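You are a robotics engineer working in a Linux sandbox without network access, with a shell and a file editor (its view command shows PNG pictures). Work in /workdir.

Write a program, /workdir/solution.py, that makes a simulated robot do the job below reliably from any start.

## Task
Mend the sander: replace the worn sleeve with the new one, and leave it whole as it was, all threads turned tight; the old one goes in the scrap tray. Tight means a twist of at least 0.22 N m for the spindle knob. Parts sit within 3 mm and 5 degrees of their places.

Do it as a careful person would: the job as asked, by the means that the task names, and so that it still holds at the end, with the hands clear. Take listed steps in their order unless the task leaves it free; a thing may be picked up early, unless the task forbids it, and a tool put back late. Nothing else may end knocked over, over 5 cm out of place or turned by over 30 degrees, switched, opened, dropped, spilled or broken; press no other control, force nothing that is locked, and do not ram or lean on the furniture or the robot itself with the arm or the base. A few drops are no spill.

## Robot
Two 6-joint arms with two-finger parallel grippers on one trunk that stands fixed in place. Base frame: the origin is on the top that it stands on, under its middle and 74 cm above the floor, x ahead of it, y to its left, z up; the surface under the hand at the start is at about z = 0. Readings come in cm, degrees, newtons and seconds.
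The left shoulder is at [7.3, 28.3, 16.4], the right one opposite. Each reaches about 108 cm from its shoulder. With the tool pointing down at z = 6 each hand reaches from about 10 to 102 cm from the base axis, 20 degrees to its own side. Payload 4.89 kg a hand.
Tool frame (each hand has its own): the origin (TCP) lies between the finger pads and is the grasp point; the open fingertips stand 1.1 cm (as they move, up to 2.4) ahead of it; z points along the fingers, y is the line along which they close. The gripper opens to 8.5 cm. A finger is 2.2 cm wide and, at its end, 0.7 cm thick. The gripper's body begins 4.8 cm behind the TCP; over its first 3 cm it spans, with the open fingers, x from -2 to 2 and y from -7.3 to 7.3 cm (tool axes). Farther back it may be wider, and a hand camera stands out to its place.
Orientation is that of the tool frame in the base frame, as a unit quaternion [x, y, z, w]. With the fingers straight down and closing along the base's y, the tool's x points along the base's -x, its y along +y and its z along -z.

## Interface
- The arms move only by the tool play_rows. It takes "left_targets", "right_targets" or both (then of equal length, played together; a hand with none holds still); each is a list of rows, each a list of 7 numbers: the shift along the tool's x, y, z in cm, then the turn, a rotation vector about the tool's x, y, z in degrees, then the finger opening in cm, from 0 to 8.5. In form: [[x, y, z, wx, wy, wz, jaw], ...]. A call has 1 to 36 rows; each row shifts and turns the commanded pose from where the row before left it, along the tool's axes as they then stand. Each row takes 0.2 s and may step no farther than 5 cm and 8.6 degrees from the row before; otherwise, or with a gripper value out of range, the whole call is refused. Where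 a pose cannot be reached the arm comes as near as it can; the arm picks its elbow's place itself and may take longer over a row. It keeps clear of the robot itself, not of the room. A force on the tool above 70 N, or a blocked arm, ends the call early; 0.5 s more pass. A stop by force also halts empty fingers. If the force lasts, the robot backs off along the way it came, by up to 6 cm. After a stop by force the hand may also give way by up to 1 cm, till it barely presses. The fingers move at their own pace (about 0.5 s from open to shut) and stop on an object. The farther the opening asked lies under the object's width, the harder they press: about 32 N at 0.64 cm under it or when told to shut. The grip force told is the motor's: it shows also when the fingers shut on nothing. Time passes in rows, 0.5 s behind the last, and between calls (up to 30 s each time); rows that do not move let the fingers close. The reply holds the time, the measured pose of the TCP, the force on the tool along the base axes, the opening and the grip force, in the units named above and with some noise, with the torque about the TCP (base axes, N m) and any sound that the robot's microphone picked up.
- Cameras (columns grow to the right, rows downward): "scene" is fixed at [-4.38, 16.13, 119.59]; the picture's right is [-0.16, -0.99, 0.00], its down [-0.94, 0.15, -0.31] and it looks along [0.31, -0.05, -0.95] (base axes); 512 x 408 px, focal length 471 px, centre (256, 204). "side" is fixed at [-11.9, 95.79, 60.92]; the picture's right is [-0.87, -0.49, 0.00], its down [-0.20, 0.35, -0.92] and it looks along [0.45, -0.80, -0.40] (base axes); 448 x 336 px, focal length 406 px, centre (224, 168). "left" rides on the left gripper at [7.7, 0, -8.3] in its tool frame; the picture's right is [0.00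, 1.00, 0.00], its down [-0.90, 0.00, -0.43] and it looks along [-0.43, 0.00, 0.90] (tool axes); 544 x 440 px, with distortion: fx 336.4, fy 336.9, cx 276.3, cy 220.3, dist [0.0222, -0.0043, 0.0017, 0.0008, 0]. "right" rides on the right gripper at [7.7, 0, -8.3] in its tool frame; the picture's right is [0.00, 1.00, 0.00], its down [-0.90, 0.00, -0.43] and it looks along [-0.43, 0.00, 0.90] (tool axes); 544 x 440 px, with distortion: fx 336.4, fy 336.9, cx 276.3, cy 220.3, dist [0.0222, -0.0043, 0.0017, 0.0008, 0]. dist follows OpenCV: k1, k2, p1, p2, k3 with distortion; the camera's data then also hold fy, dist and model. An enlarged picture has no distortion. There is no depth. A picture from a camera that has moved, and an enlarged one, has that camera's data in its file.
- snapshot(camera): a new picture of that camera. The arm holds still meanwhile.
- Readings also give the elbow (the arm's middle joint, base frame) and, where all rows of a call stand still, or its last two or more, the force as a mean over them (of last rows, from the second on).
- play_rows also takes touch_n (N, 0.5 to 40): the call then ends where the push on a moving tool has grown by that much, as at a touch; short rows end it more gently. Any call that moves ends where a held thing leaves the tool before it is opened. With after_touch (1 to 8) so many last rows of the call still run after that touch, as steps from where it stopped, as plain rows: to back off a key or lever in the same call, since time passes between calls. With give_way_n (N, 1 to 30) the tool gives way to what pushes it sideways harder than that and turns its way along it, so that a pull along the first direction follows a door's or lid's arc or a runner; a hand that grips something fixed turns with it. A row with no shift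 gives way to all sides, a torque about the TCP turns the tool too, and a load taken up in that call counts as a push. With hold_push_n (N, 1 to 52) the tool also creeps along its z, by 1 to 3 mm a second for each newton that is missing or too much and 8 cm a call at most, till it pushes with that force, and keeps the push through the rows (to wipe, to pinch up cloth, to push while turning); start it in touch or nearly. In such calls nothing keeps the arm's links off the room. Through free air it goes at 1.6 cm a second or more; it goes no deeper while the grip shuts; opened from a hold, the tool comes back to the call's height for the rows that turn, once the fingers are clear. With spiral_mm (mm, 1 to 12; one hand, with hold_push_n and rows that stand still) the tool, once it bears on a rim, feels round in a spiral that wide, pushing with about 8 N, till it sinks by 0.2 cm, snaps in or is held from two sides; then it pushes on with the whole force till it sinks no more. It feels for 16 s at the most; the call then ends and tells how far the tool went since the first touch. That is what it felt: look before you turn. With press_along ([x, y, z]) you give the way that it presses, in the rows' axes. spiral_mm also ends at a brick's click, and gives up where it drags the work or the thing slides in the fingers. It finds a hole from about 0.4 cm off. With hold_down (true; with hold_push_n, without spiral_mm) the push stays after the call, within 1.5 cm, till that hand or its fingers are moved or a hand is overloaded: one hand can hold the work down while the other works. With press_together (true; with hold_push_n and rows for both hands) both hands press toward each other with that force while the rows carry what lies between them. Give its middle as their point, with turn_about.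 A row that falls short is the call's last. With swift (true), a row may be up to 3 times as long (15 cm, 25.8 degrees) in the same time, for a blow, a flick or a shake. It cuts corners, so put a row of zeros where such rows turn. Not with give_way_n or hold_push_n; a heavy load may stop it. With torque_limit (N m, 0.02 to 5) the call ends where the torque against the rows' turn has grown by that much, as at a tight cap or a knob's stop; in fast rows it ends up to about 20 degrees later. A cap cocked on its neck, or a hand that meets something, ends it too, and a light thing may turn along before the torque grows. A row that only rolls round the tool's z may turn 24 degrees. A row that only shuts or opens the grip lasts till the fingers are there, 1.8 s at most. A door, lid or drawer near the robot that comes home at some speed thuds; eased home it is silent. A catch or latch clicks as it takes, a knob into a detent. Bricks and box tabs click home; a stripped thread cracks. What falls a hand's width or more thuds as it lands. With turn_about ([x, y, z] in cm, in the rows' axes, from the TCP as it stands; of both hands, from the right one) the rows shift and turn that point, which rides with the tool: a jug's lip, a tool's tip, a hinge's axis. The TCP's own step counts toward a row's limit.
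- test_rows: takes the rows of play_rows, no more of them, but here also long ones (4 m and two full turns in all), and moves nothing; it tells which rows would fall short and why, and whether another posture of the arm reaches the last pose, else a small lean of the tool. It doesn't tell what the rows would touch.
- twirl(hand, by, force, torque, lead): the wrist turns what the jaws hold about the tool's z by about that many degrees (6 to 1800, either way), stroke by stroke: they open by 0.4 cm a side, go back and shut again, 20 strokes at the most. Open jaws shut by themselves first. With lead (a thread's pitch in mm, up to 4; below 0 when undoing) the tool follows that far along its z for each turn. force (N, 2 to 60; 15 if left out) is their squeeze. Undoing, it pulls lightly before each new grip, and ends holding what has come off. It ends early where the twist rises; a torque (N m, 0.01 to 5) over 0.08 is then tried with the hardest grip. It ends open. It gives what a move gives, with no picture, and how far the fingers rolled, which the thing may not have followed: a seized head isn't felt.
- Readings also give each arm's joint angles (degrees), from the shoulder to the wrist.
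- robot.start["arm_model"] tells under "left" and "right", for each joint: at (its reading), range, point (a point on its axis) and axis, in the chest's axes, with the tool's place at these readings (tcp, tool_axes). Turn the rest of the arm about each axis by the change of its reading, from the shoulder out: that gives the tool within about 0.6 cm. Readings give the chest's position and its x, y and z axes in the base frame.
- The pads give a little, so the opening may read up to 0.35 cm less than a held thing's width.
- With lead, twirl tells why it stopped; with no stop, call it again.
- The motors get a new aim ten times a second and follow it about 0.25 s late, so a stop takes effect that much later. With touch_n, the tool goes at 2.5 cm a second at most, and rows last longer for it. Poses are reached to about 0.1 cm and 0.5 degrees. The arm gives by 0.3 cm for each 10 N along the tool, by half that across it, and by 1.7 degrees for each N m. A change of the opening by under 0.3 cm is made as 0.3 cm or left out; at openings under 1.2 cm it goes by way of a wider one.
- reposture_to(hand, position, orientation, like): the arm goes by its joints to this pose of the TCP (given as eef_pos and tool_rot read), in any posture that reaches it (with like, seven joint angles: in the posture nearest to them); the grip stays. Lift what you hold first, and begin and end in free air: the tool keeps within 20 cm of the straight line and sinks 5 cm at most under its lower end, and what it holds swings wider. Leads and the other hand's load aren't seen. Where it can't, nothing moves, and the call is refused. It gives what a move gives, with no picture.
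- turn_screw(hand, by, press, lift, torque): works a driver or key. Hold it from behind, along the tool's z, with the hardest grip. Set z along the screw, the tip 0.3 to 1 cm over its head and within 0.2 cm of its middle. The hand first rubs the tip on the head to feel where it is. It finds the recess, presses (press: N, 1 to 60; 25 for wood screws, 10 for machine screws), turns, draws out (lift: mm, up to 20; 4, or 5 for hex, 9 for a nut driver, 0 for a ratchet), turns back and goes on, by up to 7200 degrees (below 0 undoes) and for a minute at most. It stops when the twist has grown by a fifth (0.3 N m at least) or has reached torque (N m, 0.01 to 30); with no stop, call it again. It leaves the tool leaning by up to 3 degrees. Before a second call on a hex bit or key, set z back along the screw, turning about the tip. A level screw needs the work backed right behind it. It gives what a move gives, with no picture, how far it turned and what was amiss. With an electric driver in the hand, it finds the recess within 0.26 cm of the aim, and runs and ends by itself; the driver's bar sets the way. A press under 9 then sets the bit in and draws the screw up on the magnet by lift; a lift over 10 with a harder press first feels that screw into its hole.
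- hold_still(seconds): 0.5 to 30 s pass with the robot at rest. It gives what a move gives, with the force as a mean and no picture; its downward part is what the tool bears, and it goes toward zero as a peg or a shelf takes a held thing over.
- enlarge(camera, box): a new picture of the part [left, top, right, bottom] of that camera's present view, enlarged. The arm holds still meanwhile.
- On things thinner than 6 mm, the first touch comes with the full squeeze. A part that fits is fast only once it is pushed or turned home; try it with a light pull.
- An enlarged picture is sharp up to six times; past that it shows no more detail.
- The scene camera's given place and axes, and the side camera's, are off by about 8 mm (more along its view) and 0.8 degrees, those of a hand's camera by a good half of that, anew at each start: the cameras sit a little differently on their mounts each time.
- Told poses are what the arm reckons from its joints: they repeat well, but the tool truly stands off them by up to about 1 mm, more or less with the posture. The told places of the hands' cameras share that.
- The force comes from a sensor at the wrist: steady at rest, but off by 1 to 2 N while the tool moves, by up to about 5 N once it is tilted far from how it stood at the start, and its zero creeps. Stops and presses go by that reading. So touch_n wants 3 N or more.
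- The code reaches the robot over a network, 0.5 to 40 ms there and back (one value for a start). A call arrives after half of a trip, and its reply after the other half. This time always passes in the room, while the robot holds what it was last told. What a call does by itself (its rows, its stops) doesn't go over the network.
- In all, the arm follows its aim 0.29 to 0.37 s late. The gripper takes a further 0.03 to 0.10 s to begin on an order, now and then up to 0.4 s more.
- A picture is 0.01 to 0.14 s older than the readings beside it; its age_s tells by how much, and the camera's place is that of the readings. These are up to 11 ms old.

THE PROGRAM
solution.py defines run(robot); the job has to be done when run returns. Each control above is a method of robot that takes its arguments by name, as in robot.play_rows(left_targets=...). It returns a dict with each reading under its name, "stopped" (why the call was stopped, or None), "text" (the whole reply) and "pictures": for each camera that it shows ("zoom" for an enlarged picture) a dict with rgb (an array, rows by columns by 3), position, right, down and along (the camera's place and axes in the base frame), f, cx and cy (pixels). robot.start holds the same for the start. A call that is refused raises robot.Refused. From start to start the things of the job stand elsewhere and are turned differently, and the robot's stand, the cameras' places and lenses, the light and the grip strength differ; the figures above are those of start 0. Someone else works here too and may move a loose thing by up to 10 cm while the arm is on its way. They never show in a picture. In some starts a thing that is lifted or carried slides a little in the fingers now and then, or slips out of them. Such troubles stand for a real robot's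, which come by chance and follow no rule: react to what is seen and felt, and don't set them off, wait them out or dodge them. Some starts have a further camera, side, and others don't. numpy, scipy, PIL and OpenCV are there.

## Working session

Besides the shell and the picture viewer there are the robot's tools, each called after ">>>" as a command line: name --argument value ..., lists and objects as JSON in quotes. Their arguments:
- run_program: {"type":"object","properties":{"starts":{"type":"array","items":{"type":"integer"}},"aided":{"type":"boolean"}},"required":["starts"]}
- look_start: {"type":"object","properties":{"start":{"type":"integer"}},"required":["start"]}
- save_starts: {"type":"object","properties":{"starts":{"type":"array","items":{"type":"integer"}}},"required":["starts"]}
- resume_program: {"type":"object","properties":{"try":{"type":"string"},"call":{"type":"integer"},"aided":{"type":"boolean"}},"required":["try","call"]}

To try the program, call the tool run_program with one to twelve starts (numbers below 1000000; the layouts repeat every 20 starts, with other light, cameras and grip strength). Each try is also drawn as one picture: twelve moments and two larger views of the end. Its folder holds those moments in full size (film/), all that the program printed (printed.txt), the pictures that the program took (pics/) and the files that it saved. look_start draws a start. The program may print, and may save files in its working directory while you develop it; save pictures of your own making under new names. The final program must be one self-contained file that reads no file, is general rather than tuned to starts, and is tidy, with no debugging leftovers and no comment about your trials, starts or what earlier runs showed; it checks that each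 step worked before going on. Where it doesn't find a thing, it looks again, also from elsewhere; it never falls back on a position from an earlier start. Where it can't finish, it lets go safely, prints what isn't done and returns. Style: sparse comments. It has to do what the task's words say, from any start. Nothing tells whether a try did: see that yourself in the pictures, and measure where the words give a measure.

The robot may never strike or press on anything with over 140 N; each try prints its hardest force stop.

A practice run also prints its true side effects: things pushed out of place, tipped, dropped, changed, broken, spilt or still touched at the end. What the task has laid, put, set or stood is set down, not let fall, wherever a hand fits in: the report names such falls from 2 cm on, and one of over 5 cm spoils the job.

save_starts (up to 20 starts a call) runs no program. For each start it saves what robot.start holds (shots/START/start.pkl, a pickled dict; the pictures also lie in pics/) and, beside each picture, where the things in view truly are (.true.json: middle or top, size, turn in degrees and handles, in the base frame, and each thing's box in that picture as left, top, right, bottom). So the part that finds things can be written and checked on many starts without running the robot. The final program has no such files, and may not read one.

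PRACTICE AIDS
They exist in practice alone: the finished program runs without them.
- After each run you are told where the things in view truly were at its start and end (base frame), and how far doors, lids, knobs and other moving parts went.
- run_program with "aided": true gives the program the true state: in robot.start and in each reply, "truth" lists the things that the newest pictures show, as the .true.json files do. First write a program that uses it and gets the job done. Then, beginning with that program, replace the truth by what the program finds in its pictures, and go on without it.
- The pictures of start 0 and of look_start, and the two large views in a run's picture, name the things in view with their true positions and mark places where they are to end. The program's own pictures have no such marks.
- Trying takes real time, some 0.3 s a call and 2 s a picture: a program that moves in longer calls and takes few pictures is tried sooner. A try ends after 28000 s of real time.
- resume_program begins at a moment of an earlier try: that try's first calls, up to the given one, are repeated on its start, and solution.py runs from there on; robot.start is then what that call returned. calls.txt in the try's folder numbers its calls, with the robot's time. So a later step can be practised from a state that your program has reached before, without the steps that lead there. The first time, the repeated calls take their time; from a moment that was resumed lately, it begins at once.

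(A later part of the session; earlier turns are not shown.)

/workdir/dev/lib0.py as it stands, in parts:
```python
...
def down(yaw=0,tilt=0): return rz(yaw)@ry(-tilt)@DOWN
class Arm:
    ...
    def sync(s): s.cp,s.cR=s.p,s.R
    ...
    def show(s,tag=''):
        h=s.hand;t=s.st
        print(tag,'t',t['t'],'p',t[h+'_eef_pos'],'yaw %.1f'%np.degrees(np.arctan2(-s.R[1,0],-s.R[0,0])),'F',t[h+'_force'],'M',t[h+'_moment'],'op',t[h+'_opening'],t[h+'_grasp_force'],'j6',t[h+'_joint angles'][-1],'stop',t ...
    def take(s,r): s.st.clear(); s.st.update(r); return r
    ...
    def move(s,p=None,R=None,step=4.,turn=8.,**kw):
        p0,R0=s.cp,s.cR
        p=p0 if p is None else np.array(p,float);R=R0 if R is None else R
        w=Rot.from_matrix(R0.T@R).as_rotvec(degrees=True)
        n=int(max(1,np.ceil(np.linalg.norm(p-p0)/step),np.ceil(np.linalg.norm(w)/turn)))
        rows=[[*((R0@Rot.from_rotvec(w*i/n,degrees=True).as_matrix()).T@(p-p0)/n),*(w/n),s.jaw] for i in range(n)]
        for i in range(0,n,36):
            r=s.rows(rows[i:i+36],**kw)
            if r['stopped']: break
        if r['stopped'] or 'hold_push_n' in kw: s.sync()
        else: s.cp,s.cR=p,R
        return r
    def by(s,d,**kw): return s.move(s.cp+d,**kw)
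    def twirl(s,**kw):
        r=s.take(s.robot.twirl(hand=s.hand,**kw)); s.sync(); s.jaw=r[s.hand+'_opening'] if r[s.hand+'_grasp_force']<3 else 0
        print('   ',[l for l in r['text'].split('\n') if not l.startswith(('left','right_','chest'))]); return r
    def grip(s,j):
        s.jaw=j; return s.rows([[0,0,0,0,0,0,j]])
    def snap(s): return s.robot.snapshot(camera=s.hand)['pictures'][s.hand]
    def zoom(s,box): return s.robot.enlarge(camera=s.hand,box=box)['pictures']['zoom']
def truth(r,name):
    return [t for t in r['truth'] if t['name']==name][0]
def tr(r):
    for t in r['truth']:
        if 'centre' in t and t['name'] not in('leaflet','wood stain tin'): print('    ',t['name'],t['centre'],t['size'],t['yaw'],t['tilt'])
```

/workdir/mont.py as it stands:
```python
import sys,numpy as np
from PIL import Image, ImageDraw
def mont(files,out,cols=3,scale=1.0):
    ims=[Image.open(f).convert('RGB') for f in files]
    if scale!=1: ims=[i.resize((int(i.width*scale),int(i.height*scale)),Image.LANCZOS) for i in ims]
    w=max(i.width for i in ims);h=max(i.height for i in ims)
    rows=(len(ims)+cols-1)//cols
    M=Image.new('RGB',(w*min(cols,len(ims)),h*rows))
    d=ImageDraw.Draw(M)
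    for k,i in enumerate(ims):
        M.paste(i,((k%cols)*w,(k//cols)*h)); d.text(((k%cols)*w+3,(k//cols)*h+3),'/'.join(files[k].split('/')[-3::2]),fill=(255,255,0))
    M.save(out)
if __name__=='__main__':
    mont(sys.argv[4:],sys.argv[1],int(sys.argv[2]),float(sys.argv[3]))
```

>>> run_program --starts '[0]' --aided true

```text
start 0: the program ran to its end; ended at 51 s after 40 calls; force stops 0; side effects: sp knob is still touched; picture: runs/004_start0/film.png
truly, at the start (base frame, cm): new sleeve middle [27.1, -17.9, 3.8], turned -77.0 degrees; collar washer middle [23.2, 6.0, 19.7], turned -90.0 degrees; spindle guard middle [25.9, 6.0, 19.0], turned -90.0 degrees; spindle knob middle [23.2, 6.0, 21.6], turned -90.0 degrees; worn sleeve middle [23.2, 6.0, 15.2], turned -90.0 degrees; scrap top [25.2, 31.0, 0.4], turned -87.0 degrees; leaflet middle [55.3, 41.1, 13.3], turned -85.0 degrees
truly, at the end (base frame, cm): rubber drum middle [23.2, 6.0, 15.2], turned -90.0 degrees; new sleeve middle [27.1, -17.9, 3.8], turned -77.0 degrees; collar washer middle [23.2, 6.0, 19.7], turned -90.0 degrees; spindle guard middle [31.1, -29.4, 3.9], turned -84.0 degrees; spindle knob middle [23.2, 6.0, 21.6], turned -72.0 degrees; worn sleeve middle [23.2, 6.0, 15.2], turned -90.0 degrees; scrap top [25.2, 31.0, 0.4], turned -87.0 degrees; scrap tray middle [25.2, 31.0, 1.5], turned -87.0 degrees; leaflet middle [55.3, 41.1, 13.3], turned -85.0 degrees
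ged by as much as was asked; the commanded pose now lies on the row's line, as far along as the tool got [('stopped in row 3 (right hand)', "the force on the tool changed by as much as was asked; the commanded pose now lies on the row's line, as far along as the tool got")]
 t 19.4 p [42.1, -28.01, 17.69] yaw -0.0 F [0.0, -0.7, 0.6] M [0.08, 0.0, 0.0] op 5.04 0.0 j6 1.0 stop None []
     new sleeve [27.1, -17.9, 3.8] [4.3, 4.3, 7.6] -77.0 0
     collar washer [23.2, 6.0, 19.7] [4.6, 4.6, 1.4] -90.0 0
     spindle guard [31.1, -29.4, 3.9] [7.2, 10.2, 15.6] -84.0 78
     spindle knob [23.2, 6.0, 21.6] [3.4, 3.4, 2.4] -90.0 0
     worn sleeve [23.2, 6.0, 15.2] [4.3, 4.3, 7.6] -90.0 0
 t 25.0 p [23.14, 6.03, 31.87] yaw 0.0 F [-0.4, -0.4, -0.3] M [0.06, -0.09, -0.01] op 8.52 0.0 j6 55.3 stop None []
 t 28.1 p [23.14, 6.03, 31.84] yaw 90.1 F [-0.2, -0.5, -0.3] M [0.04, -0.05, 0.0] op 8.52 0.1 j6 -34.8 stop None []
 t 31.2 p [23.13, 5.98, 31.87] yaw 179.9 F [0.4, -0.1, -0.1] M [-0.01, 0.05, -0.04] op 8.52 0.1 j6 -124.8 stop None []
 t 36.5 p [23.21, -3.03, 20.99] yaw 90.4 F [2.0, 1.0, 3.3] M [-0.45, 0.21, 0.2] op 8.52 0.0 j6 -62.2 stop None []
 t 44.8 p [23.21, 5.99, 23.47] yaw 0.1 F [-0.3, 0.0, 0.6] M [-0.01, -0.05, -0.02] op 5.52 0.0 j6 55.0 stop None []
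 t 46.1 p [23.21, 5.96, 23.5] yaw 0.1 F [0.5, 0.0, 0.1] M [0.04, -0.17, 0.06] op 3.4 31.9 j6 55.0 stop None []
ccw t 47.1 p [23.21, 5.96, 23.5] yaw 2.9 F [0.7, 1.7, 0.1] M [-0.07, -0.13, -0.09] op 3.4 32.3 j6 52.3 stop None []
ccw t 47.9 p [23.21, 5.97, 23.5] yaw 6.0 F [0.1, 0.8, 0.6] M [0.18, 0.1, -0.09] op 3.4 32.2 j6 49.2 stop None []
ccw t 48.8 p [23.21, 5.97, 23.5] yaw 8.7 F [0.0, -0.8, 1.0] M [-0.01, -0.05, -0.1] op 3.4 31.2 j6 46.4 stop None []
ccw t 49.7 p [23.21, 5.97, 23.5] yaw 11.7 F [0.4, 0.6, 0.2] M [-0.06, 0.02, -0.04] op 3.4 31.6 j6 43.4 stop None []
ccw t 50.6 p [23.21, 5.97, 23.5] yaw 14.9 F [0.3, 0.3, -0.2] M [-0.04, 0.05, -0.06] op 3.4 31.7 j6 40.3 stop None []
ccw t 51.4 p [23.21, 5.97, 23.5] yaw 17.9 F [-0.1, 0.4, 0.2] M [-0.05, -0.01, -0.05] op 3.4 31.4 j6 37.1 stop None []
     rubber drum [23.2, 6.0, 15.2] [3.8, 3.8, 7.6] -90.0 0
     new sleeve [27.1, -17.9, 3.8] [4.3, 4.3, 7.6] -77.0 0
     collar washer [23.2, 6.0, 19.7] [4.6, 4.6, 1.4] -90.0 0
     spindle guard [31.1, -29.4, 3.9] [7.2, 10.2, 15.6] -84.0 78
     spindle knob [23.2, 6.0, 21.6] [3.4, 3.4, 2.4] -72.0 0
     worn sleeve [23.2, 6.0, 15.2] [4.3, 4.3, 7.6] -90.0 0
     scrap tray [25.2, 31.0, 1.5] [15.0, 11.0, 3.0] -87.0 0
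```

```bash
cd /workdir; head -c 1300 runs/004_start0/printed.txt; python3 mont.py pics/a.png 3 1.0 $(ls runs/004_start0/pics/*.png | grep -v /000_ | grep -v _side)
```

```text
 t 6.7 p [25.54, 5.98, 27.12] yaw -0.0 F [0.1, -0.1, 0.6] M [-0.01, 0.0, -0.02] op 4.52 0.0 j6 52.9 stop None []
 t 8.0 p [25.52, 5.98, 27.14] yaw -0.0 F [-0.7, -0.1, 1.1] M [-0.02, -0.04, -0.02] op 1.8 32.2 j6 53.0 stop None []
 t 9.9 p [25.53, 5.96, 30.11] yaw -0.0 F [-0.2, -0.1, -1.5] M [0.03, -0.03, -0.04] op 1.8 32.1 j6 52.9 stop None []
 t 12.5 p [28.51, 5.95, 40.09] yaw -0.0 F [-0.1, 0.0, -1.3] M [-0.03, -0.03, -0.02] op 1.8 31.9 j6 50.2 stop None []
down t 18.1 p [41.99, -27.99, 17.7] yaw -0.0 F [-0.5, -1.1, 1.5] M [0.14, 0.0, -0.01] op 1.8 32.2 j6 1.0 stop stopped in row 3 (right hand): the force on the tool changed by as much as was asked; the commanded pose now lies on the row's line, as far along as the tool got [('stopped in row 3 (right hand)', "the force on the tool changed by as much as was asked; the commanded pose now lies on the row's line, as far along as the tool got")]
 t 19.4 p [42.1, -28.01, 17.69] yaw -0.0 F [0.0, -0.7, 0.6] M [0.08, 0.0, 0.0] op 5.04 0.0 j6 1.0 stop None []
     new sleeve [27.1, -17.9, 3.8] [4.3, 4.3, 7.6] -77.0 0
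     collar washer [23.2, 6.0, 19.7] [4.6, 4.6, 1.4] -90.0 0
     spindle guard [31.1, -29.4, 3.9] [7.2, 10.2, 15.6] -84.0 78
     spindle knob [23.2, 6.0, 21.6] [3.4, 3.4, 2.4] -90.0 0
     worn sleeve [23.2, 6.0, 15.2] [4.3,
```

View /workdir/pics/a.png

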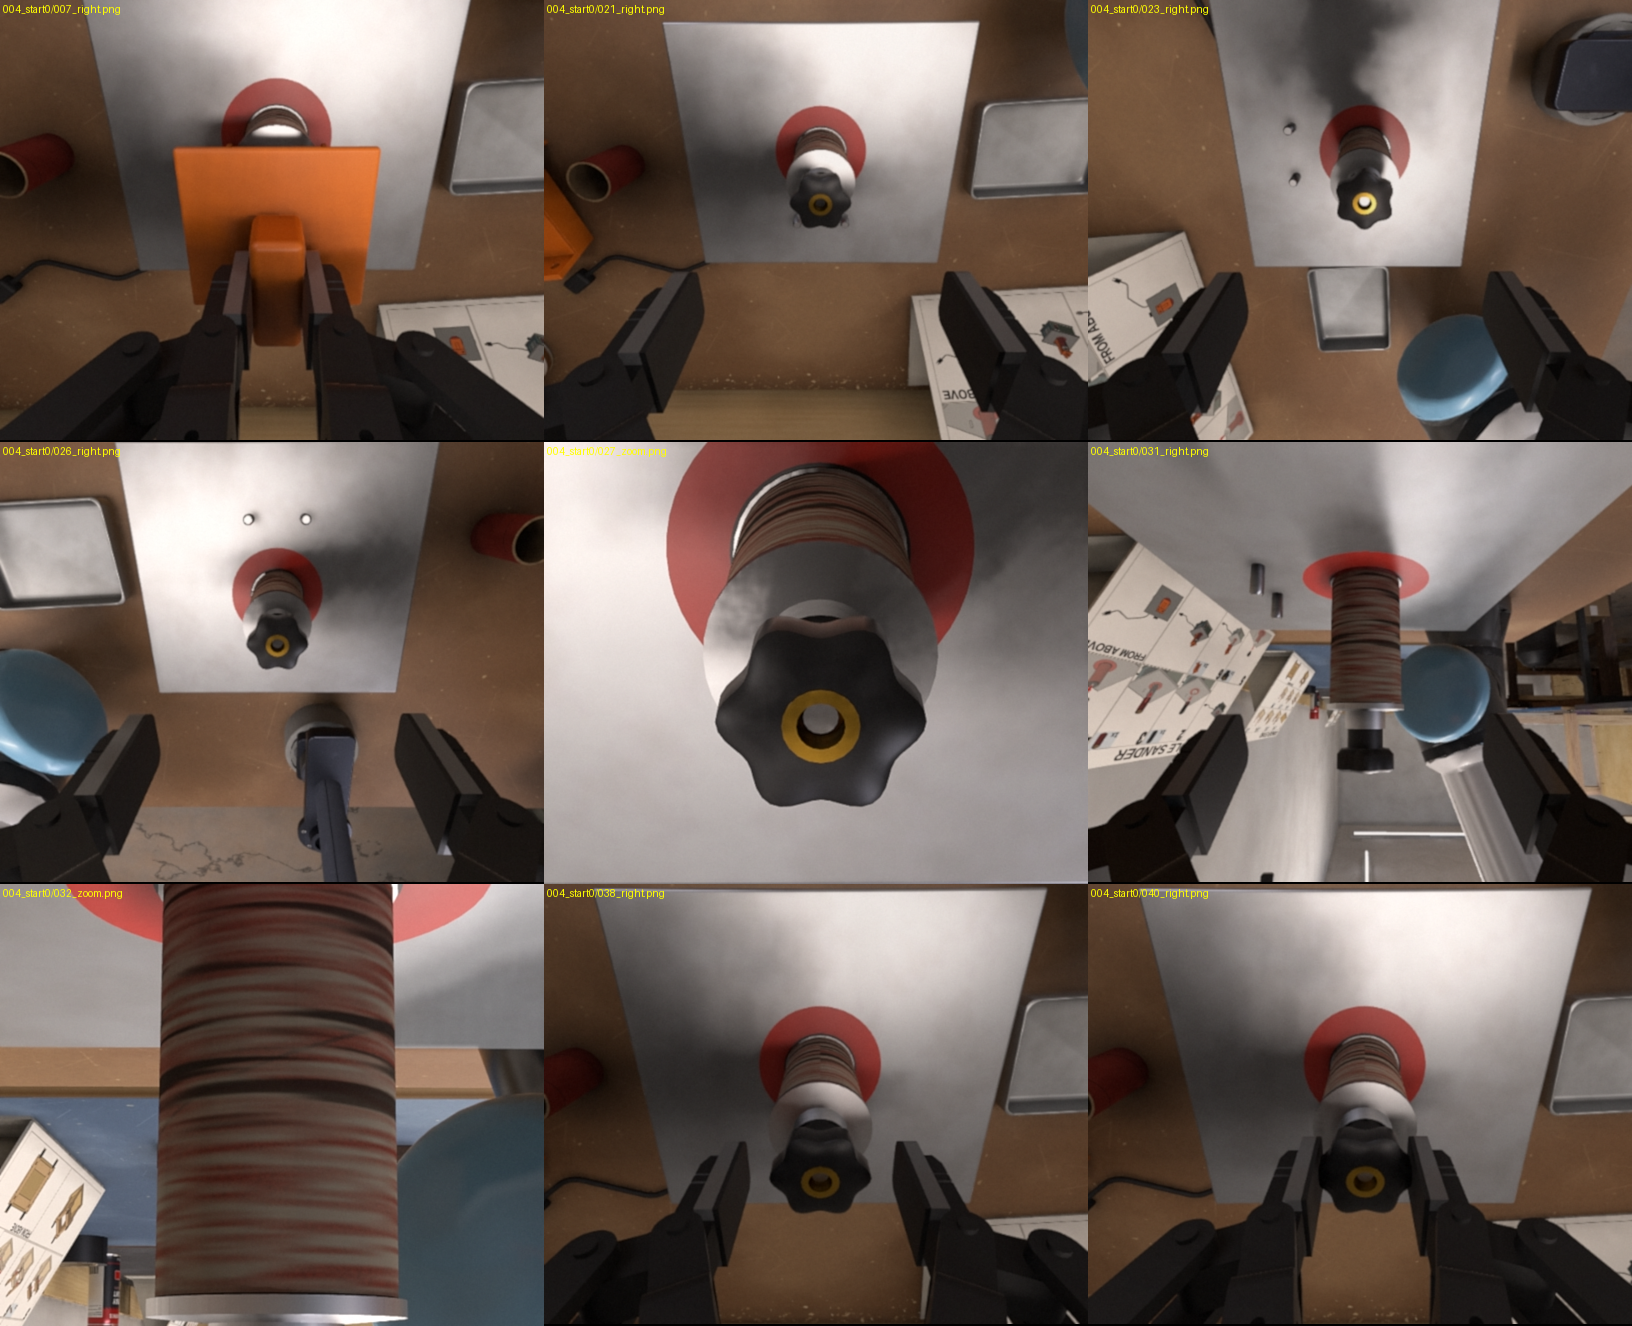

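View /workdir/runs/004_start0/film.png

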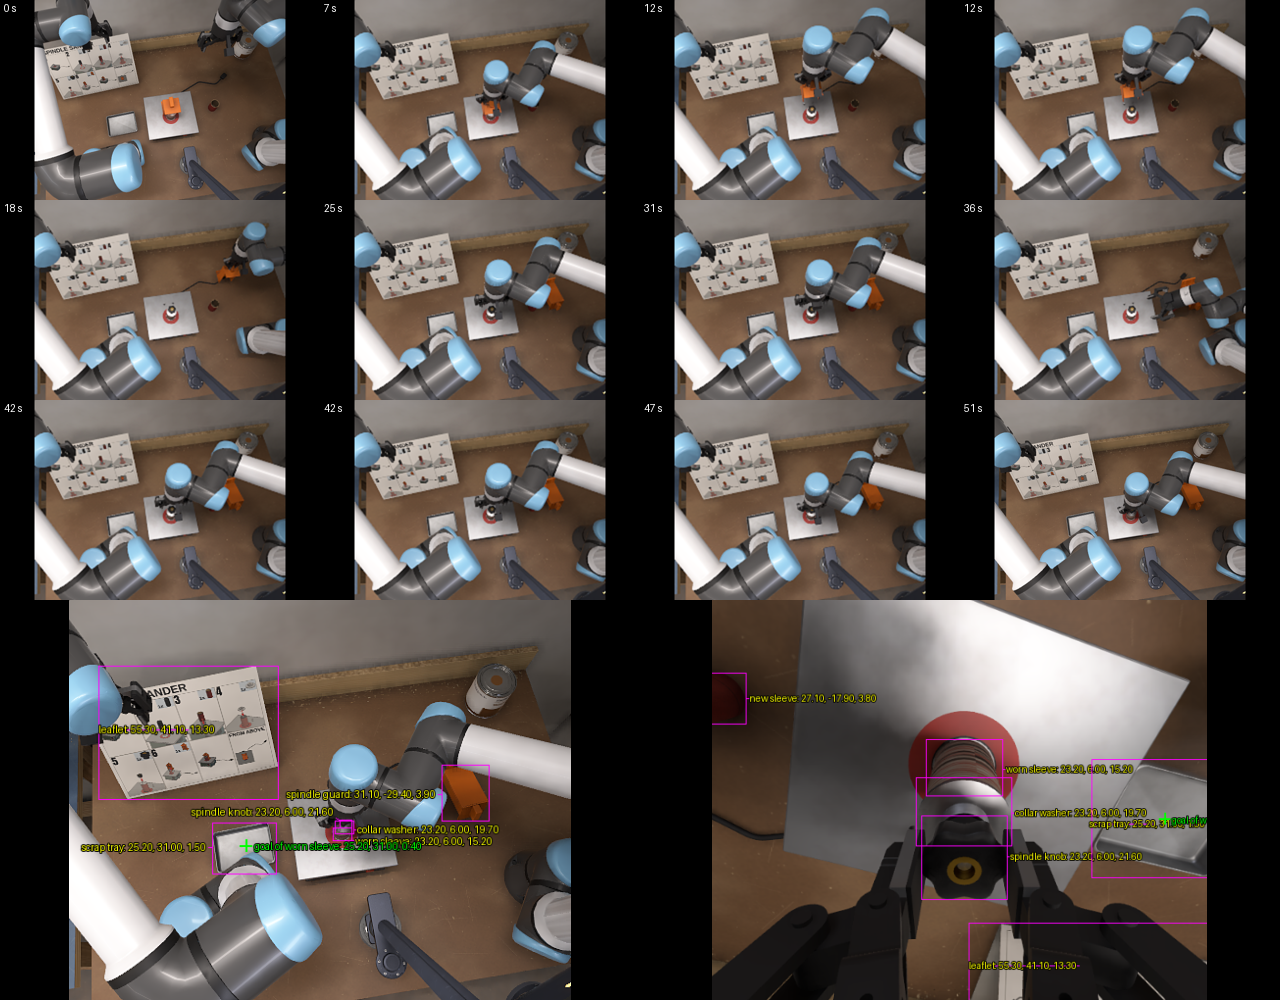

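```bash
cd /workdir; tail -12 runs/004_start0/calls.txt; cat > dev/e3.py <<'E'
def run(robot):
    st=dict(robot.start)
    A=Arm(robot,'right',st);L=Arm(robot,'left',st)
    c=np.array([23.2,6.0])
    A.grip(4.5)
    A.move([c[0],c[1],23.6],down(48));A.grip(0);A.show()
    for i in range(8):
        r=A.twirl(by=-360,lead=-1.25,force=20);A.show()
        t=truth(robot.snapshot(camera='side'),'spindle knob');print(t)
        if r['right_grasp_force']>3: break
    A.snap()
    A.by([0,0,3],step=.5);A.show();tr(robot.snapshot(camera='right'))
E
cat dev/lib0.py dev/e3.py > solution.py
```

```text
29 42.8 s play_rows
30 44.8 s play_rows
31 44.9 s snapshot
32 46.1 s play_rows
33 46.2 s snapshot
34 47.1 s play_rows
35 47.9 s play_rows
36 48.8 s play_rows
37 49.7 s play_rows
38 50.6 s play_rows
39 51.4 s play_rows
40 51.5 s snapshot
```

>>> resume_program --try "004_start0" --call 39 --aided true

```text
start 0: the program ran to its end; ended at 286 s after 18 calls; force stops 0; side effects: sp knob is still touched; picture: runs/005_start0/film.png
truly, at the start (base frame, cm): new sleeve middle [27.1, -17.9, 3.8], turned -77.0 degrees; collar washer middle [23.2, 6.0, 19.7], turned -90.0 degrees; spindle guard middle [25.9, 6.0, 19.0], turned -90.0 degrees; spindle knob middle [23.2, 6.0, 21.6], turned -90.0 degrees; worn sleeve middle [23.2, 6.0, 15.2], turned -90.0 degrees; scrap top [25.2, 31.0, 0.4], turned -87.0 degrees; leaflet middle [55.3, 41.1, 13.3], turned -85.0 degrees
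truly, at the end (base frame, cm): new sleeve middle [27.1, -17.9, 3.8], turned -77.0 degrees; collar washer middle [23.2, 6.0, 19.7], turned -90.0 degrees; spindle guard middle [31.1, -29.4, 3.9], turned -84.0 degrees; spindle knob middle [23.2, 6.0, 25.9], turned -72.0 degrees; worn sleeve middle [23.2, 6.0, 15.2], turned -90.0 degrees; scrap top [25.2, 31.0, 0.4], turned -87.0 degrees; scrap tray middle [25.2, 31.0, 1.5], turned -87.0 degrees; leaflet middle [55.3, 41.1, 13.3], turned -85.0 degrees
0.0 j6 7.3 stop None [('fingers rolled', -360.0), ('strokes', 4)]
{'name': 'spindle knob', 'centre': [23.2, 6.0, 21.7], 'size': [3.4, 3.4, 2.4], 'yaw': -73.0, 'tilt': 0, 'foot_top_z': [20.5, 22.9]}
    ['t: 129.7', 'fingers rolled: -360.0', 'strokes: 4']
 t 129.7 p [23.21, 5.97, 23.79] yaw 47.3 F [0.0, 0.0, 0.3] M [-0.01, -0.01, -0.04] op 5.08 0.0 j6 7.5 stop None [('fingers rolled', -360.0), ('strokes', 4)]
{'name': 'spindle knob', 'centre': [23.2, 6.0, 21.9], 'size': [3.4, 3.4, 2.4], 'yaw': -73.0, 'tilt': 0, 'foot_top_z': [20.7, 23.1]}
    ['t: 167.5', 'fingers rolled: -360.0', 'strokes: 4']
 t 167.5 p [23.18, 5.92, 23.88] yaw 47.2 F [-0.2, -0.3, -0.3] M [0.05, -0.03, -0.04] op 5.08 0.0 j6 7.3 stop None [('fingers rolled', -360.0), ('strokes', 4)]
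{'name': 'spindle knob', 'centre': [23.2, 6.0, 22.0], 'size': [3.4, 3.4, 2.4], 'yaw': -73.0, 'tilt': 0, 'foot_top_z': [20.8, 23.2]}
    ['t: 207.3', 'fingers rolled: -360.0', 'strokes: 4']
 t 207.3 p [23.21, 5.97, 24.09] yaw 47.6 F [0.3, 0.3, -0.1] M [-0.06, 0.02, -0.05] op 5.08 0.1 j6 6.7 stop None [('fingers rolled', -360.0), ('strokes', 4)]
{'name': 'spindle knob', 'centre': [23.2, 6.0, 22.1], 'size': [3.4, 3.4, 2.4], 'yaw': -72.0, 'tilt': 0, 'foot_top_z': [20.9, 23.3]}
    ['t: 247.5', 'fingers rolled: -360.0', 'strokes: 4']
 t 247.5 p [23.22, 5.96, 24.19] yaw 47.4 F [0.2, -0.2, 0.7] M [0.0, 0.04, 0.0] op 5.08 0.0 j6 7.0 stop None [('fingers rolled', -360.0), ('strokes', 4)]
{'name': 'spindle knob', 'centre': [23.2, 6.0, 22.2], 'size': [3.4, 3.4, 2.4], 'yaw': -72.0, 'tilt': 0, 'foot_top_z': [21.0, 23.4]}
    ['t: 284.1', 'fingers rolled: -360.0', 'strokes: 4', 'stopped: it has come off its thread and is still held']
 t 284.1 p [23.19, 5.9, 24.83] yaw 47.4 F [0.2, -0.2, -0.1] M [0.01, 0.02, -0.02] op 3.4 31.5 j6 6.6 stop it has come off its thread and is still held [('fingers rolled', -360.0), ('strokes', 4)]
{'name': 'spindle knob', 'centre': [23.2, 6.0, 22.8], 'size': [3.4, 3.4, 2.4], 'yaw': -72.0, 'tilt': 0, 'foot_top_z': [21.6, 24.0]}
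 t 286.1 p [23.2, 5.93, 27.86] yaw 47.4 F [0.6, -0.3, -0.3] M [0.03, 0.08, -0.01] op 3.4 31.5 j6 6.6 stop None []
     new sleeve [27.1, -17.9, 3.8] [4.3, 4.3, 7.6] -77.0 0
     collar washer [23.2, 6.0, 19.7] [4.6, 4.6, 1.4] -90.0 0
     spindle guard [31.1, -29.4, 3.9] [7.2, 10.2, 15.6] -84.0 78
     spindle knob [23.2, 6.0, 25.9] [3.4, 3.4, 2.4] -72.0 0
     worn sleeve [23.2, 6.0, 15.2] [4.3, 4.3, 7.6] -90.0 0
     scrap tray [25.2, 31.0, 1.5] [15.0, 11.0, 3.0] -87.0 0
```

```bash
cd /workdir; ls -l --time-style=full-iso runs/005_start0 | head; tail -3 runs/005_start0/calls.txt; cat > dev/e4.py <<'E'
def run(robot):
    st=dict(robot.start)
    A=Arm(robot,'right',st);L=Arm(robot,'left',st)
    c=np.array([23.2,6.0])
    A.move([c[0]-6.5,c[1]-8.5,27.8],down(48));
    A.move([c[0]-6.5,c[1]-8.5,15.2]);A.show()
    A.by([0,0,-1.6],step=.2,touch_n=3);A.show()
    A.grip(5);A.by([0,0,16]);tr(robot.snapshot(camera='right'))
    A.grip(8.5)
    A.move([c[0],c[1]-8,30],down(90));
    A.move([c[0],c[1]-9,21],down(90,65));A.show();A.snap();A.zoom([216,200,336,297])
    A.move([c[0],c[1]-8,30],down(90));
    A.move([c[0],c[1],28],down(0));A.snap();A.zoom([206,150,346,263]);A.grip(4.5)
    A.move([c[0],c[1],21.9],step=1,touch_n=5);A.show();A.snap()
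    A.grip(0);A.show();A.snap()
    for i in range(4):
        A.by([0,0,1],step=.5);A.show()
    A.snap();A.zoom([206,250,346,363]);tr(A.st)
    A.move([c[0]-6.5,c[1]+8.5,26],down(-48));
    A.move([c[0]-6.5,c[1]+8.5,15.2]);A.show()
    A.by([0,0,-1.6],step=.2,touch_n=3);A.show()
    A.grip(5);A.by([0,0,16]);tr(robot.snapshot(camera='right'))
    A.grip(8.5)
    A.move([c[0],c[1],28],down(0));A.snap();A.zoom([206,150,346,263]);A.grip(6.5)
    A.move([c[0],c[1],19.2],step=1,touch_n=5);A.show();A.snap()
    A.grip(4.0);A.show();A.snap()
    for i in range(10):
        A.by([0,0,.3 if i<4 else 2],step=.5);A.show()
    tr(robot.snapshot(camera='right'))
    robot.enlarge(camera='side',box=[225,115,330,210])
E
cat dev/lib0.py dev/e4.py > solution.py
```

```text
total 1248
-rw-r--r-- 1 agent agent    1094 1970-01-01 00:00:00.000000000 +0000 calls.txt
drwxr-xr-x 2 agent agent    4096 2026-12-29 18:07:56.475230331 +0000 film
-rw-r--r-- 1 agent agent 1254648 1970-01-01 00:00:00.000000000 +0000 film.png
drwxr-xr-x 2 agent agent    4096 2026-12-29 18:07:41.492836848 +0000 pics
-rw-r--r-- 1 agent agent    2757 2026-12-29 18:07:41.503230971 +0000 printed.txt
-rw-r--r-- 1 agent agent    3197 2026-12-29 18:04:26.344820253 +0000 solution.py
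55 284.2 s snapshot
56 286.1 s play_rows
57 286.1 s snapshot
```

>>> resume_program --try "005_start0" --call 56 --aided true

```text
start 0: the program ran to its end; ended at 345 s after 53 calls; force stops 0; side effects: none; picture: runs/006_start0/film.png
truly, at the start (base frame, cm): new sleeve middle [27.1, -17.9, 3.8], turned -77.0 degrees; collar washer middle [23.2, 6.0, 19.7], turned -90.0 degrees; spindle guard middle [25.9, 6.0, 19.0], turned -90.0 degrees; spindle knob middle [23.2, 6.0, 21.6], turned -90.0 degrees; worn sleeve middle [23.2, 6.0, 15.2], turned -90.0 degrees; scrap top [25.2, 31.0, 0.4], turned -87.0 degrees; leaflet middle [55.3, 41.1, 13.3], turned -85.0 degrees
truly, at the end (base frame, cm): rubber drum middle [23.2, 6.0, 15.2], turned -90.0 degrees; new sleeve middle [27.1, -17.9, 3.8], turned -77.0 degrees; collar washer middle [16.8, 14.4, 11.9], turned -138.0 degrees; spindle guard middle [31.1, -29.4, 3.9], turned -84.0 degrees; spindle knob middle [16.8, -2.5, 12.4], turned -71.0 degrees; worn sleeve middle [23.2, 6.0, 15.2], turned -90.0 degrees; scrap top [25.2, 31.0, 0.4], turned -87.0 degrees; leaflet middle [55.3, 41.1, 13.3], turned -85.0 degrees; scrap tray middle [25.2, 31.0, 1.5], turned -87.0 degrees
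[4.3, 4.3, 7.6] -90.0 0
     scrap tray [25.2, 31.0, 1.5] [15.0, 11.0, 3.0] -87.0 0
 t 318.3 p [16.58, 14.51, 17.72] yaw -47.6 F [-0.3, -0.6, -0.4] M [0.06, -0.06, -0.01] op 2.4 31.5 j6 113.6 stop None []
 t 320.5 p [16.56, 14.52, 17.63] yaw -47.6 F [0.1, -0.5, -0.5] M [0.05, 0.0, 0.01] op 2.4 31.7 j6 113.6 stop None []
     rubber drum [23.2, 6.0, 15.2] [3.8, 3.8, 7.6] -90.0 0
     collar washer [16.8, 14.4, 11.9] [4.6, 4.6, 1.4] -138.0 0
     spindle guard [31.1, -29.4, 3.9] [7.2, 10.2, 15.6] -84.0 78
     spindle knob [16.8, -2.5, 12.4] [3.4, 3.4, 2.4] -71.0 0
     worn sleeve [23.2, 6.0, 15.2] [4.3, 4.3, 7.6] -90.0 0
     scrap tray [25.2, 31.0, 1.5] [15.0, 11.0, 3.0] -87.0 0
 t 331.4 p [23.14, 6.06, 23.28] yaw -0.1 F [-0.3, -0.6, -0.2] M [0.05, -0.05, -0.01] op 6.48 0.1 j6 55.2 stop None []
 t 332.5 p [23.14, 6.08, 23.19] yaw -0.1 F [-0.3, -0.3, 0.2] M [0.04, -0.04, 0.0] op 4.0 0.1 j6 55.2 stop None []
 t 333.4 p [23.14, 6.03, 23.53] yaw -0.1 F [-0.1, -0.5, -0.2] M [0.06, -0.03, -0.02] op 4.0 0.1 j6 55.2 stop None []
 t 334.3 p [23.14, 6.04, 23.82] yaw -0.1 F [0.2, -0.3, -0.1] M [0.03, 0.02, -0.01] op 4.0 0.0 j6 55.2 stop None []
 t 335.2 p [23.14, 6.06, 24.14] yaw -0.1 F [0.1, -0.5, -0.6] M [0.04, -0.01, -0.01] op 4.0 0.1 j6 55.2 stop None []
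 t 336.1 p [23.14, 6.07, 24.46] yaw -0.1 F [-0.1, -0.3, -0.4] M [0.04, 0.0, -0.01] op 4.0 0.1 j6 55.2 stop None []
 t 337.6 p [23.14, 6.02, 26.5] yaw -0.1 F [-0.2, -0.1, 0.1] M [0.0, -0.03, -0.01] op 4.0 0.0 j6 55.2 stop None []
 t 339.0 p [23.12, 6.01, 28.42] yaw -0.1 F [-0.4, 0.0, -0.4] M [-0.01, -0.04, -0.02] op 4.0 0.0 j6 55.2 stop None []
 t 340.5 p [23.14, 6.02, 30.44] yaw -0.1 F [0.4, -0.3, -0.9] M [0.04, 0.04, -0.01] op 4.0 0.1 j6 55.2 stop None []
 t 342.0 p [23.13, 6.07, 32.45] yaw -0.1 F [0.0, -0.2, -0.6] M [0.01, 0.02, -0.03] op 4.0 0.1 j6 55.2 stop None []
 t 343.4 p [23.06, 6.11, 34.42] yaw -0.1 F [0.0, -0.7, -0.5] M [0.09, -0.01, -0.02] op 4.0 0.0 j6 55.3 stop None []
 t 345.1 p [23.08, 6.11, 36.43] yaw -0.1 F [0.4, -0.2, -0.2] M [0.03, 0.07, 0.0] op 4.0 0.0 j6 55.3 stop None []
     rubber drum [23.2, 6.0, 15.2] [3.8, 3.8, 7.6] -90.0 0
     new sleeve [27.1, -17.9, 3.8] [4.3, 4.3, 7.6] -77.0 0
     collar washer [16.8, 14.4, 11.9] [4.6, 4.6, 1.4] -138.0 0
     spindle guard [31.1, -29.4, 3.9] [7.2, 10.2, 15.6] -84.0 78
     spindle knob [16.8, -2.5, 12.4] [3.4, 3.4, 2.4] -71.0 0
     worn sleeve [23.2, 6.0, 15.2] [4.3, 4.3, 7.6] -90.0 0
     scrap tray [25.2, 31.0, 1.5] [15.0, 11.0, 3.0] -87.0 0
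```

```bash
cd /workdir; grep -v '^     ' runs/006_start0/printed.txt | cut -c1-200 | head -14; python3 mont.py pics/a.png 4 0.9 $(ls runs/006_start0/pics/*.png | grep -v /000_ | grep -v _side | tail -14|head -12)
```

```text
 t 288.8 p [16.74, -2.57, 15.14] yaw 47.9 F [0.1, -0.4, 0.8] M [0.04, 0.01, -0.02] op 3.4 31.5 j6 7.6 stop None []
 t 290.6 p [16.74, -2.49, 14.42] yaw 47.9 F [-0.1, 0.2, 0.7] M [-0.03, -0.04, -0.01] op 3.4 31.7 j6 7.7 stop stopped in row 6 (right hand): the force on the tool changed by as much as was asked; the c
 t 298.8 p [23.15, -2.93, 21.04] yaw 90.3 F [2.0, 1.5, 4.2] M [-0.62, 0.2, 0.25] op 8.52 0.0 j6 -64.7 stop None []
 t 308.9 p [23.09, 6.07, 21.82] yaw 0.2 F [0.1, -0.2, 0.1] M [0.0, -0.01, 0.0] op 4.52 0.1 j6 55.1 stop None []
 t 310.7 p [23.09, 6.06, 21.82] yaw 0.2 F [-0.1, -0.7, 0.5] M [0.01, -0.01, 0.01] op 2.4 31.8 j6 55.1 stop None []
 t 311.8 p [23.07, 6.03, 22.89] yaw 0.2 F [0.2, -0.4, -0.8] M [0.02, 0.02, -0.01] op 2.4 31.4 j6 55.1 stop None []
 t 312.9 p [23.08, 6.02, 23.85] yaw 0.2 F [-0.2, -0.2, -0.2] M [0.03, -0.04, -0.01] op 2.4 31.3 j6 55.1 stop None []
 t 314.0 p [23.08, 6.08, 24.82] yaw 0.2 F [-0.4, -0.3, -0.6] M [0.03, -0.05, -0.02] op 2.4 31.8 j6 55.1 stop None []
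 t 315.0 p [23.1, 6.05, 25.83] yaw 0.2 F [-0.4, -0.4, -0.7] M [0.03, -0.05, -0.01] op 2.4 32.1 j6 55.1 stop None []
 t 318.3 p [16.58, 14.51, 17.72] yaw -47.6 F [-0.3, -0.6, -0.4] M [0.06, -0.06, -0.01] op 2.4 31.5 j6 113.6 stop None []
 t 320.5 p [16.56, 14.52, 17.63] yaw -47.6 F [0.1, -0.5, -0.5] M [0.05, 0.0, 0.01] op 2.4 31.7 j6 113.6 stop None []
 t 331.4 p [23.14, 6.06, 23.28] yaw -0.1 F [-0.3, -0.6, -0.2] M [0.05, -0.05, -0.01] op 6.48 0.1 j6 55.2 stop None []
 t 332.5 p [23.14, 6.08, 23.19] yaw -0.1 F [-0.3, -0.3, 0.2] M [0.04, -0.04, 0.0] op 4.0 0.1 j6 55.2 stop None []
 t 333.4 p [23.14, 6.03, 23.53] yaw -0.1 F [-0.1, -0.5, -0.2] M [0.06, -0.03, -0.02] op 4.0 0.1 j6 55.2 stop None []
```

View /workdir/pics/a.png

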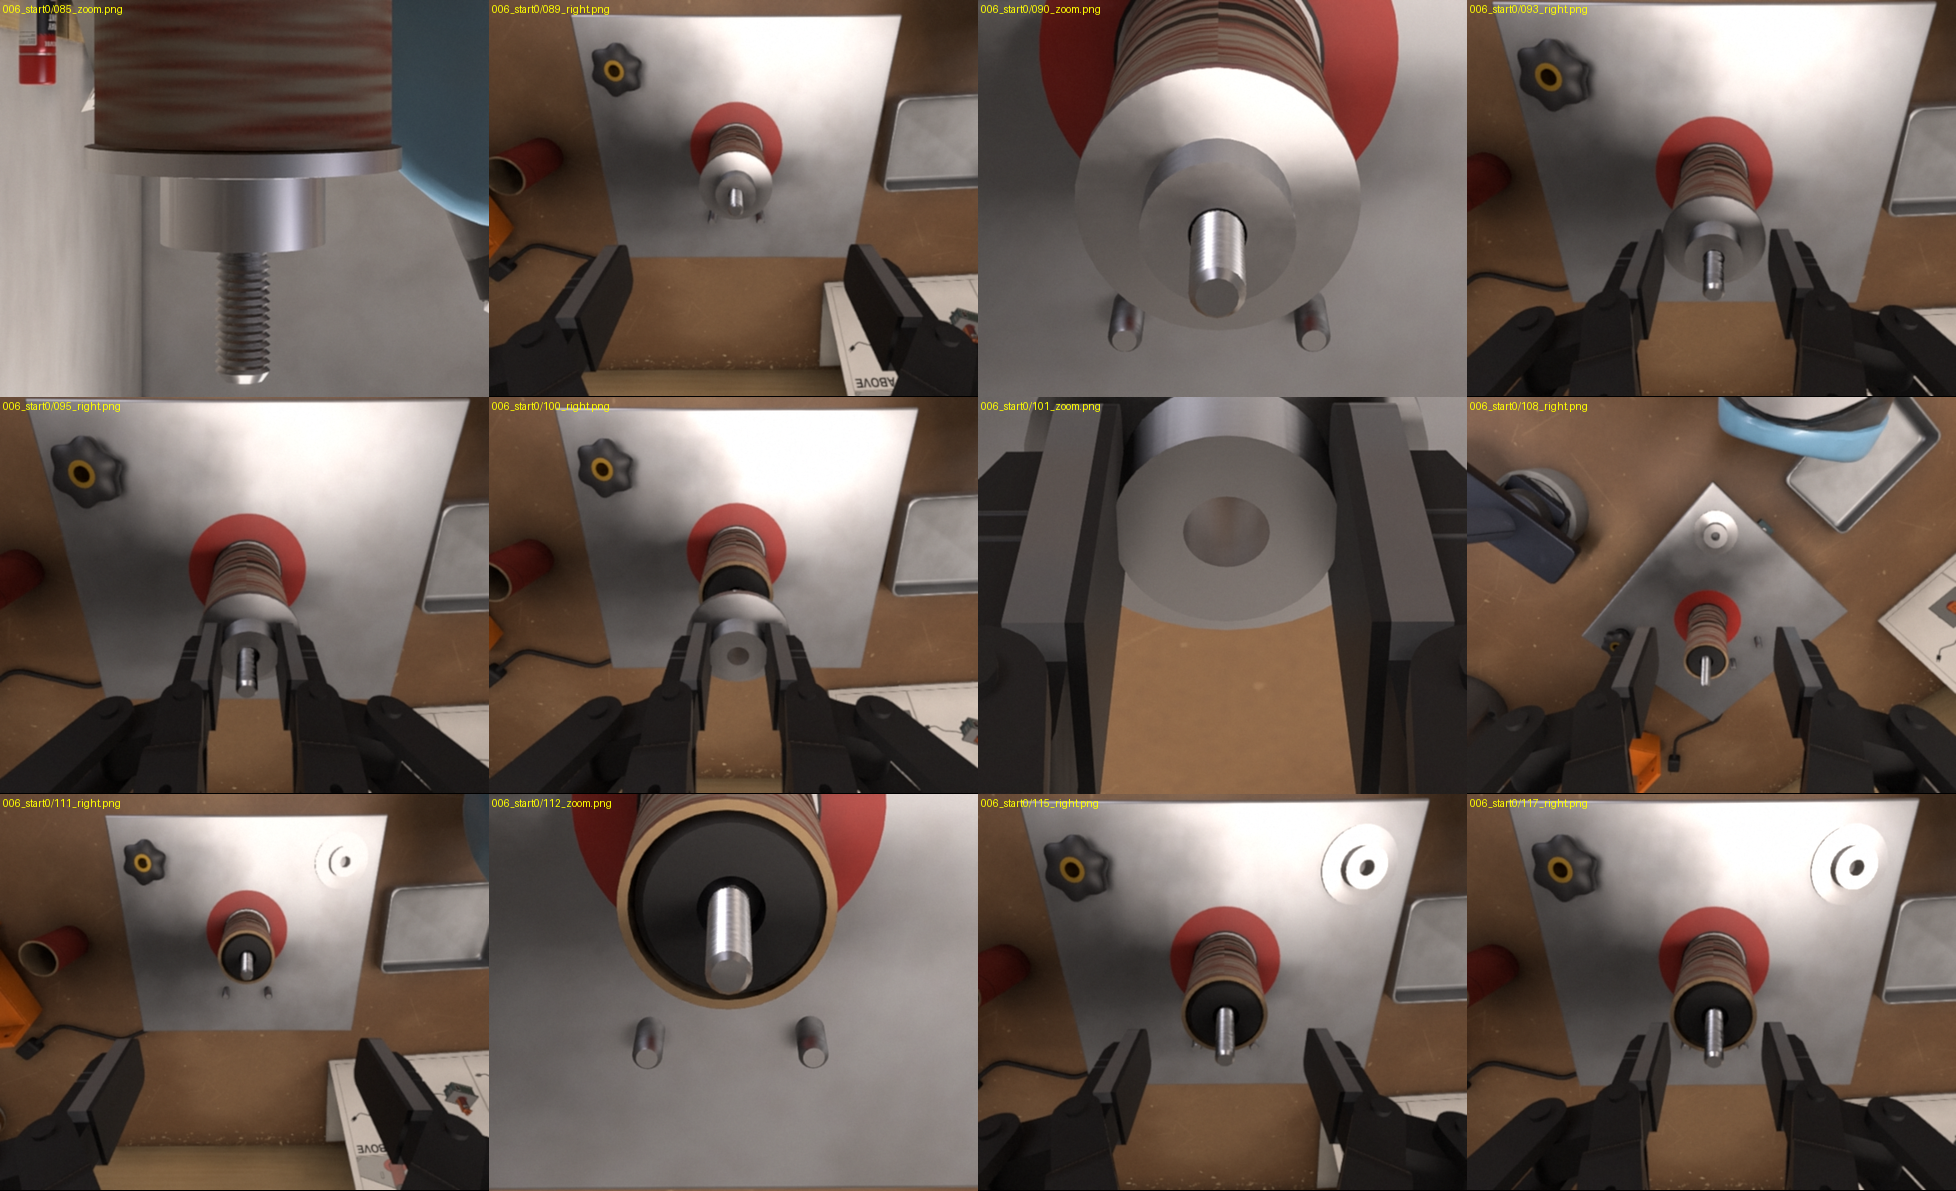

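```bash
cd /workdir; python3 - <<'E'
s=open('dev/lib0.py').read()
s=s.replace("""        else: s.cp,s.cR=p,R
""","""        else:
            s.cp,s.cR=p,R
            if np.linalg.norm(s.p-p)>0.6:
                print('SHORT',p,s.p,[l for l in r['text'].split('\\n') if not l.startswith(('left_','right_','chest'))])
                if np.linalg.norm(r[s.hand+'_force'])<8: s.sync()
""")
s=s.replace(""",'stop',t['stopped'],[ (k,v) for k,v in t.items() if not k.startswith(('left','right','chest')) and""",""",'stop',(t['stopped'] or '')[:90],[ (k,v) for k,v in t.items() if not k.startswith(('left','right','chest','stopped')) and""")
s=s.replace("""    for t in r['truth']:
        if 'centre' in t and t['name'] not in('leaflet','wood stain tin'): print('    ',t['name'],t['centre'],t['size'],t['yaw'],t['tilt'])""","""    print('    ','; '.join('%s %s y%s t%s'%(t['name'],t['centre'],t['yaw'],t['tilt']) for t in r['truth'] if 'centre' in t and t['name'] not in('leaflet','wood stain tin')))""")
open('dev/lib0.py','w').write(s)
E
tail -22 runs/006_start0/calls.txt | head -10; cat > dev/e5.py <<'E'
def run(robot):
    st=dict(robot.start)
    A=Arm(robot,'right',st);L=Arm(robot,'left',st)
    c=np.array([23.2,6.0])
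    A.grip(6.5)
    A.move([c[0],c[1],19.2],down(0),step=1,touch_n=5);A.show();A.snap()
    A.grip(4.0);A.show();A.snap()
    for i in range(9):
        A.by([0,0,.3 if i<4 else 2.6],step=.5);A.show()
    tr(robot.snapshot(camera='right'))
    robot.enlarge(camera='side',box=[225,115,330,210])
    A.move([25.2,31,33],down(0));A.show()
    A.move([25.2,31,9.5]);A.show()
    A.by([0,0,-2],step=.2,touch_n=3);A.show()
    A.grip(6);A.by([0,0,24]);tr(robot.snapshot(camera='right'))
    A.move([27.1,-17.9,33]);A.grip(8.5)
    A.move([27.1,-17.9,16]);A.snap()
    A.move([27.1,-17.9,7.8],step=1);A.grip(4);A.show();A.snap()
    A.move([27.1,-17.9,31]);A.move([c[0],c[1],31]);tr(robot.snapshot(camera='right'))
    A.move([c[0],c[1],27.2],step=1);A.show();A.snap()
    for i in range(4):
        A.by([0,0,-2.2],step=.25,touch_n=8);A.show()
        if A.st['stopped']: break
    tr(robot.snapshot(camera='right'))
E
cat dev/lib0.py dev/e5.py > solution.py
```

```text
88 323.1 s snapshot
89 324.2 s play_rows
90 326.1 s play_rows
91 326.1 s snapshot
92 326.2 s enlarge
93 327.2 s play_rows
94 331.4 s play_rows
95 331.5 s snapshot
96 332.5 s play_rows
97 332.6 s snapshot
```

>>> resume_program --try "006_start0" --call 92 --aided true

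```text
start 0: the program ran to its end; ended at 382 s after 39 calls; force stops 0; side effects: sp sleeve is still touched; sp worn was dropped, not set down; picture: runs/007_start0/film.png
truly, at the start (base frame, cm): new sleeve middle [27.1, -17.9, 3.8], turned -77.0 degrees; collar washer middle [23.2, 6.0, 19.7], turned -90.0 degrees; spindle guard middle [25.9, 6.0, 19.0], turned -90.0 degrees; spindle knob middle [23.2, 6.0, 21.6], turned -90.0 degrees; worn sleeve middle [23.2, 6.0, 15.2], turned -90.0 degrees; scrap top [25.2, 31.0, 0.4], turned -87.0 degrees; leaflet middle [55.3, 41.1, 13.3], turned -85.0 degrees
truly, at the end (base frame, cm): rubber drum middle [23.2, 5.9, 15.2], turned -87.0 degrees; new sleeve middle [23.2, 5.9, 15.2], turned -79.0 degrees; collar washer middle [16.8, 14.4, 11.9], turned -138.0 degrees; spindle guard middle [31.1, -29.4, 3.9], turned -84.0 degrees; spindle knob middle [16.8, -2.5, 12.4], turned -71.0 degrees; worn sleeve middle [25.1, 31.0, 4.2], turned -95.0 degrees; scrap top [25.2, 31.0, 0.4], turned -87.0 degrees; scrap tray middle [25.2, 31.0, 1.5], turned -87.0 degrees; leaflet middle [55.3, 41.1, 13.3], turned -85.0 degrees
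5.2] y-90.0 t0; new sleeve [27.1, -17.9, 3.8] y-77.0 t0; collar washer [16.8, 14.4, 11.9] y-138.0 t0; spindle guard [31.1, -29.4, 3.9] y-84.0 t78; spindle knob [16.8, -2.5, 12.4] y-71.0 t0; worn sleeve [23.1, 5.9, 29.3] y-90.0 t0; scrap tray [25.2, 31.0, 1.5] y-87.0 t0
 t 349.3 p [25.05, 30.93, 32.81] yaw 0.5 F [-0.2, 0.2, -0.3] M [-0.04, -0.05, 0.0] op 4.28 8.4 j6 64.9 stop  []
SHORT [25.2 31.   9.5] [25.18 30.94 18.59] ['t: 350.8', 'right hand out of reach, approached as far as the arm can: row 4 (row 4: the arm would meet the other arm; short by 1.5 cm and 0.0 degrees)', "right joints allow a turn about the tool's z of: [110.0, -240.0]"]
 t 350.8 p [25.18, 30.94, 18.59] yaw 0.5 F [-0.2, 0.0, 0.4] M [0.0, -0.03, -0.01] op 4.28 8.1 j6 64.8 stop  []
SHORT [25.18 30.94 16.59] [25.18 30.95 18.62] ['t: 353.5', "right joints allow a turn about the tool's z of: [110.0, -240.0]"]
 t 353.5 p [25.18, 30.95, 18.62] yaw 0.5 F [0.5, 0.1, 0.5] M [-0.01, 0.06, 0.01] op 4.28 8.9 j6 64.8 stop  []
     rubber drum [23.2, 6.0, 15.2] y-90.0 t0; collar washer [16.8, 14.4, 11.9] y-138.0 t0; spindle guard [31.1, -29.4, 3.9] y-84.0 t78; spindle knob [16.8, -2.5, 12.4] y-71.0 t0; worn sleeve [25.1, 31.0, 4.2] y-95.0 t0; scrap tray [25.2, 31.0, 1.5] y-87.0 t0
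 t 366.7 p [26.87, -18.02, 7.61] yaw 0.3 F [-0.4, 0.0, 0.5] M [0.0, -0.05, 0.0] op 4.2 5.3 j6 23.8 stop  []
     rubber drum [23.2, 6.0, 15.2] y-90.0 t0; new sleeve [23.4, 5.9, 27.1] y-78.0 t0; collar washer [16.8, 14.4, 11.9] y-138.0 t0; spindle guard [31.1, -29.4, 3.9] y-84.0 t78; spindle knob [16.8, -2.5, 12.4] y-71.0 t0; worn sleeve [25.1, 31.0, 4.2] y-95.0 t0; scrap tray [25.2, 31.0, 1.5] y-87.0 t0
 t 372.2 p [23.08, 5.87, 27.13] yaw 0.3 F [-0.2, -0.2, 0.3] M [0.02, -0.04, 0.01] op 4.2 5.5 j6 54.9 stop  []
 t 374.7 p [23.09, 5.87, 24.9] yaw 0.3 F [-0.1, -0.4, 0.2] M [0.08, 0.01, 0.01] op 4.2 7.4 j6 54.9 stop  []
 t 377.2 p [23.08, 5.91, 22.87] yaw 0.3 F [-2.7, 0.9, 4.7] M [0.07, 0.08, 0.02] op 4.2 8.1 j6 54.9 stop  []
 t 379.6 p [23.07, 5.88, 20.76] yaw 0.3 F [0.1, 3.8, 2.1] M [0.14, 0.08, 0.01] op 4.2 7.7 j6 54.9 stop  []
 t 382.1 p [23.09, 5.91, 18.58] yaw 0.3 F [0.0, 2.9, 2.6] M [0.2, 0.1, 0.01] op 4.2 7.9 j6 54.9 stop  []
     rubber drum [23.2, 5.9, 15.2] y-87.0 t0; new sleeve [23.2, 5.9, 15.2] y-79.0 t0; collar washer [16.8, 14.4, 11.9] y-138.0 t0; spindle guard [31.1, -29.4, 3.9] y-84.0 t78; spindle knob [16.8, -2.5, 12.4] y-71.0 t0; worn sleeve [25.1, 31.0, 4.2] y-95.0 t0; scrap tray [25.2, 31.0, 1.5] y-87.0 t0
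```

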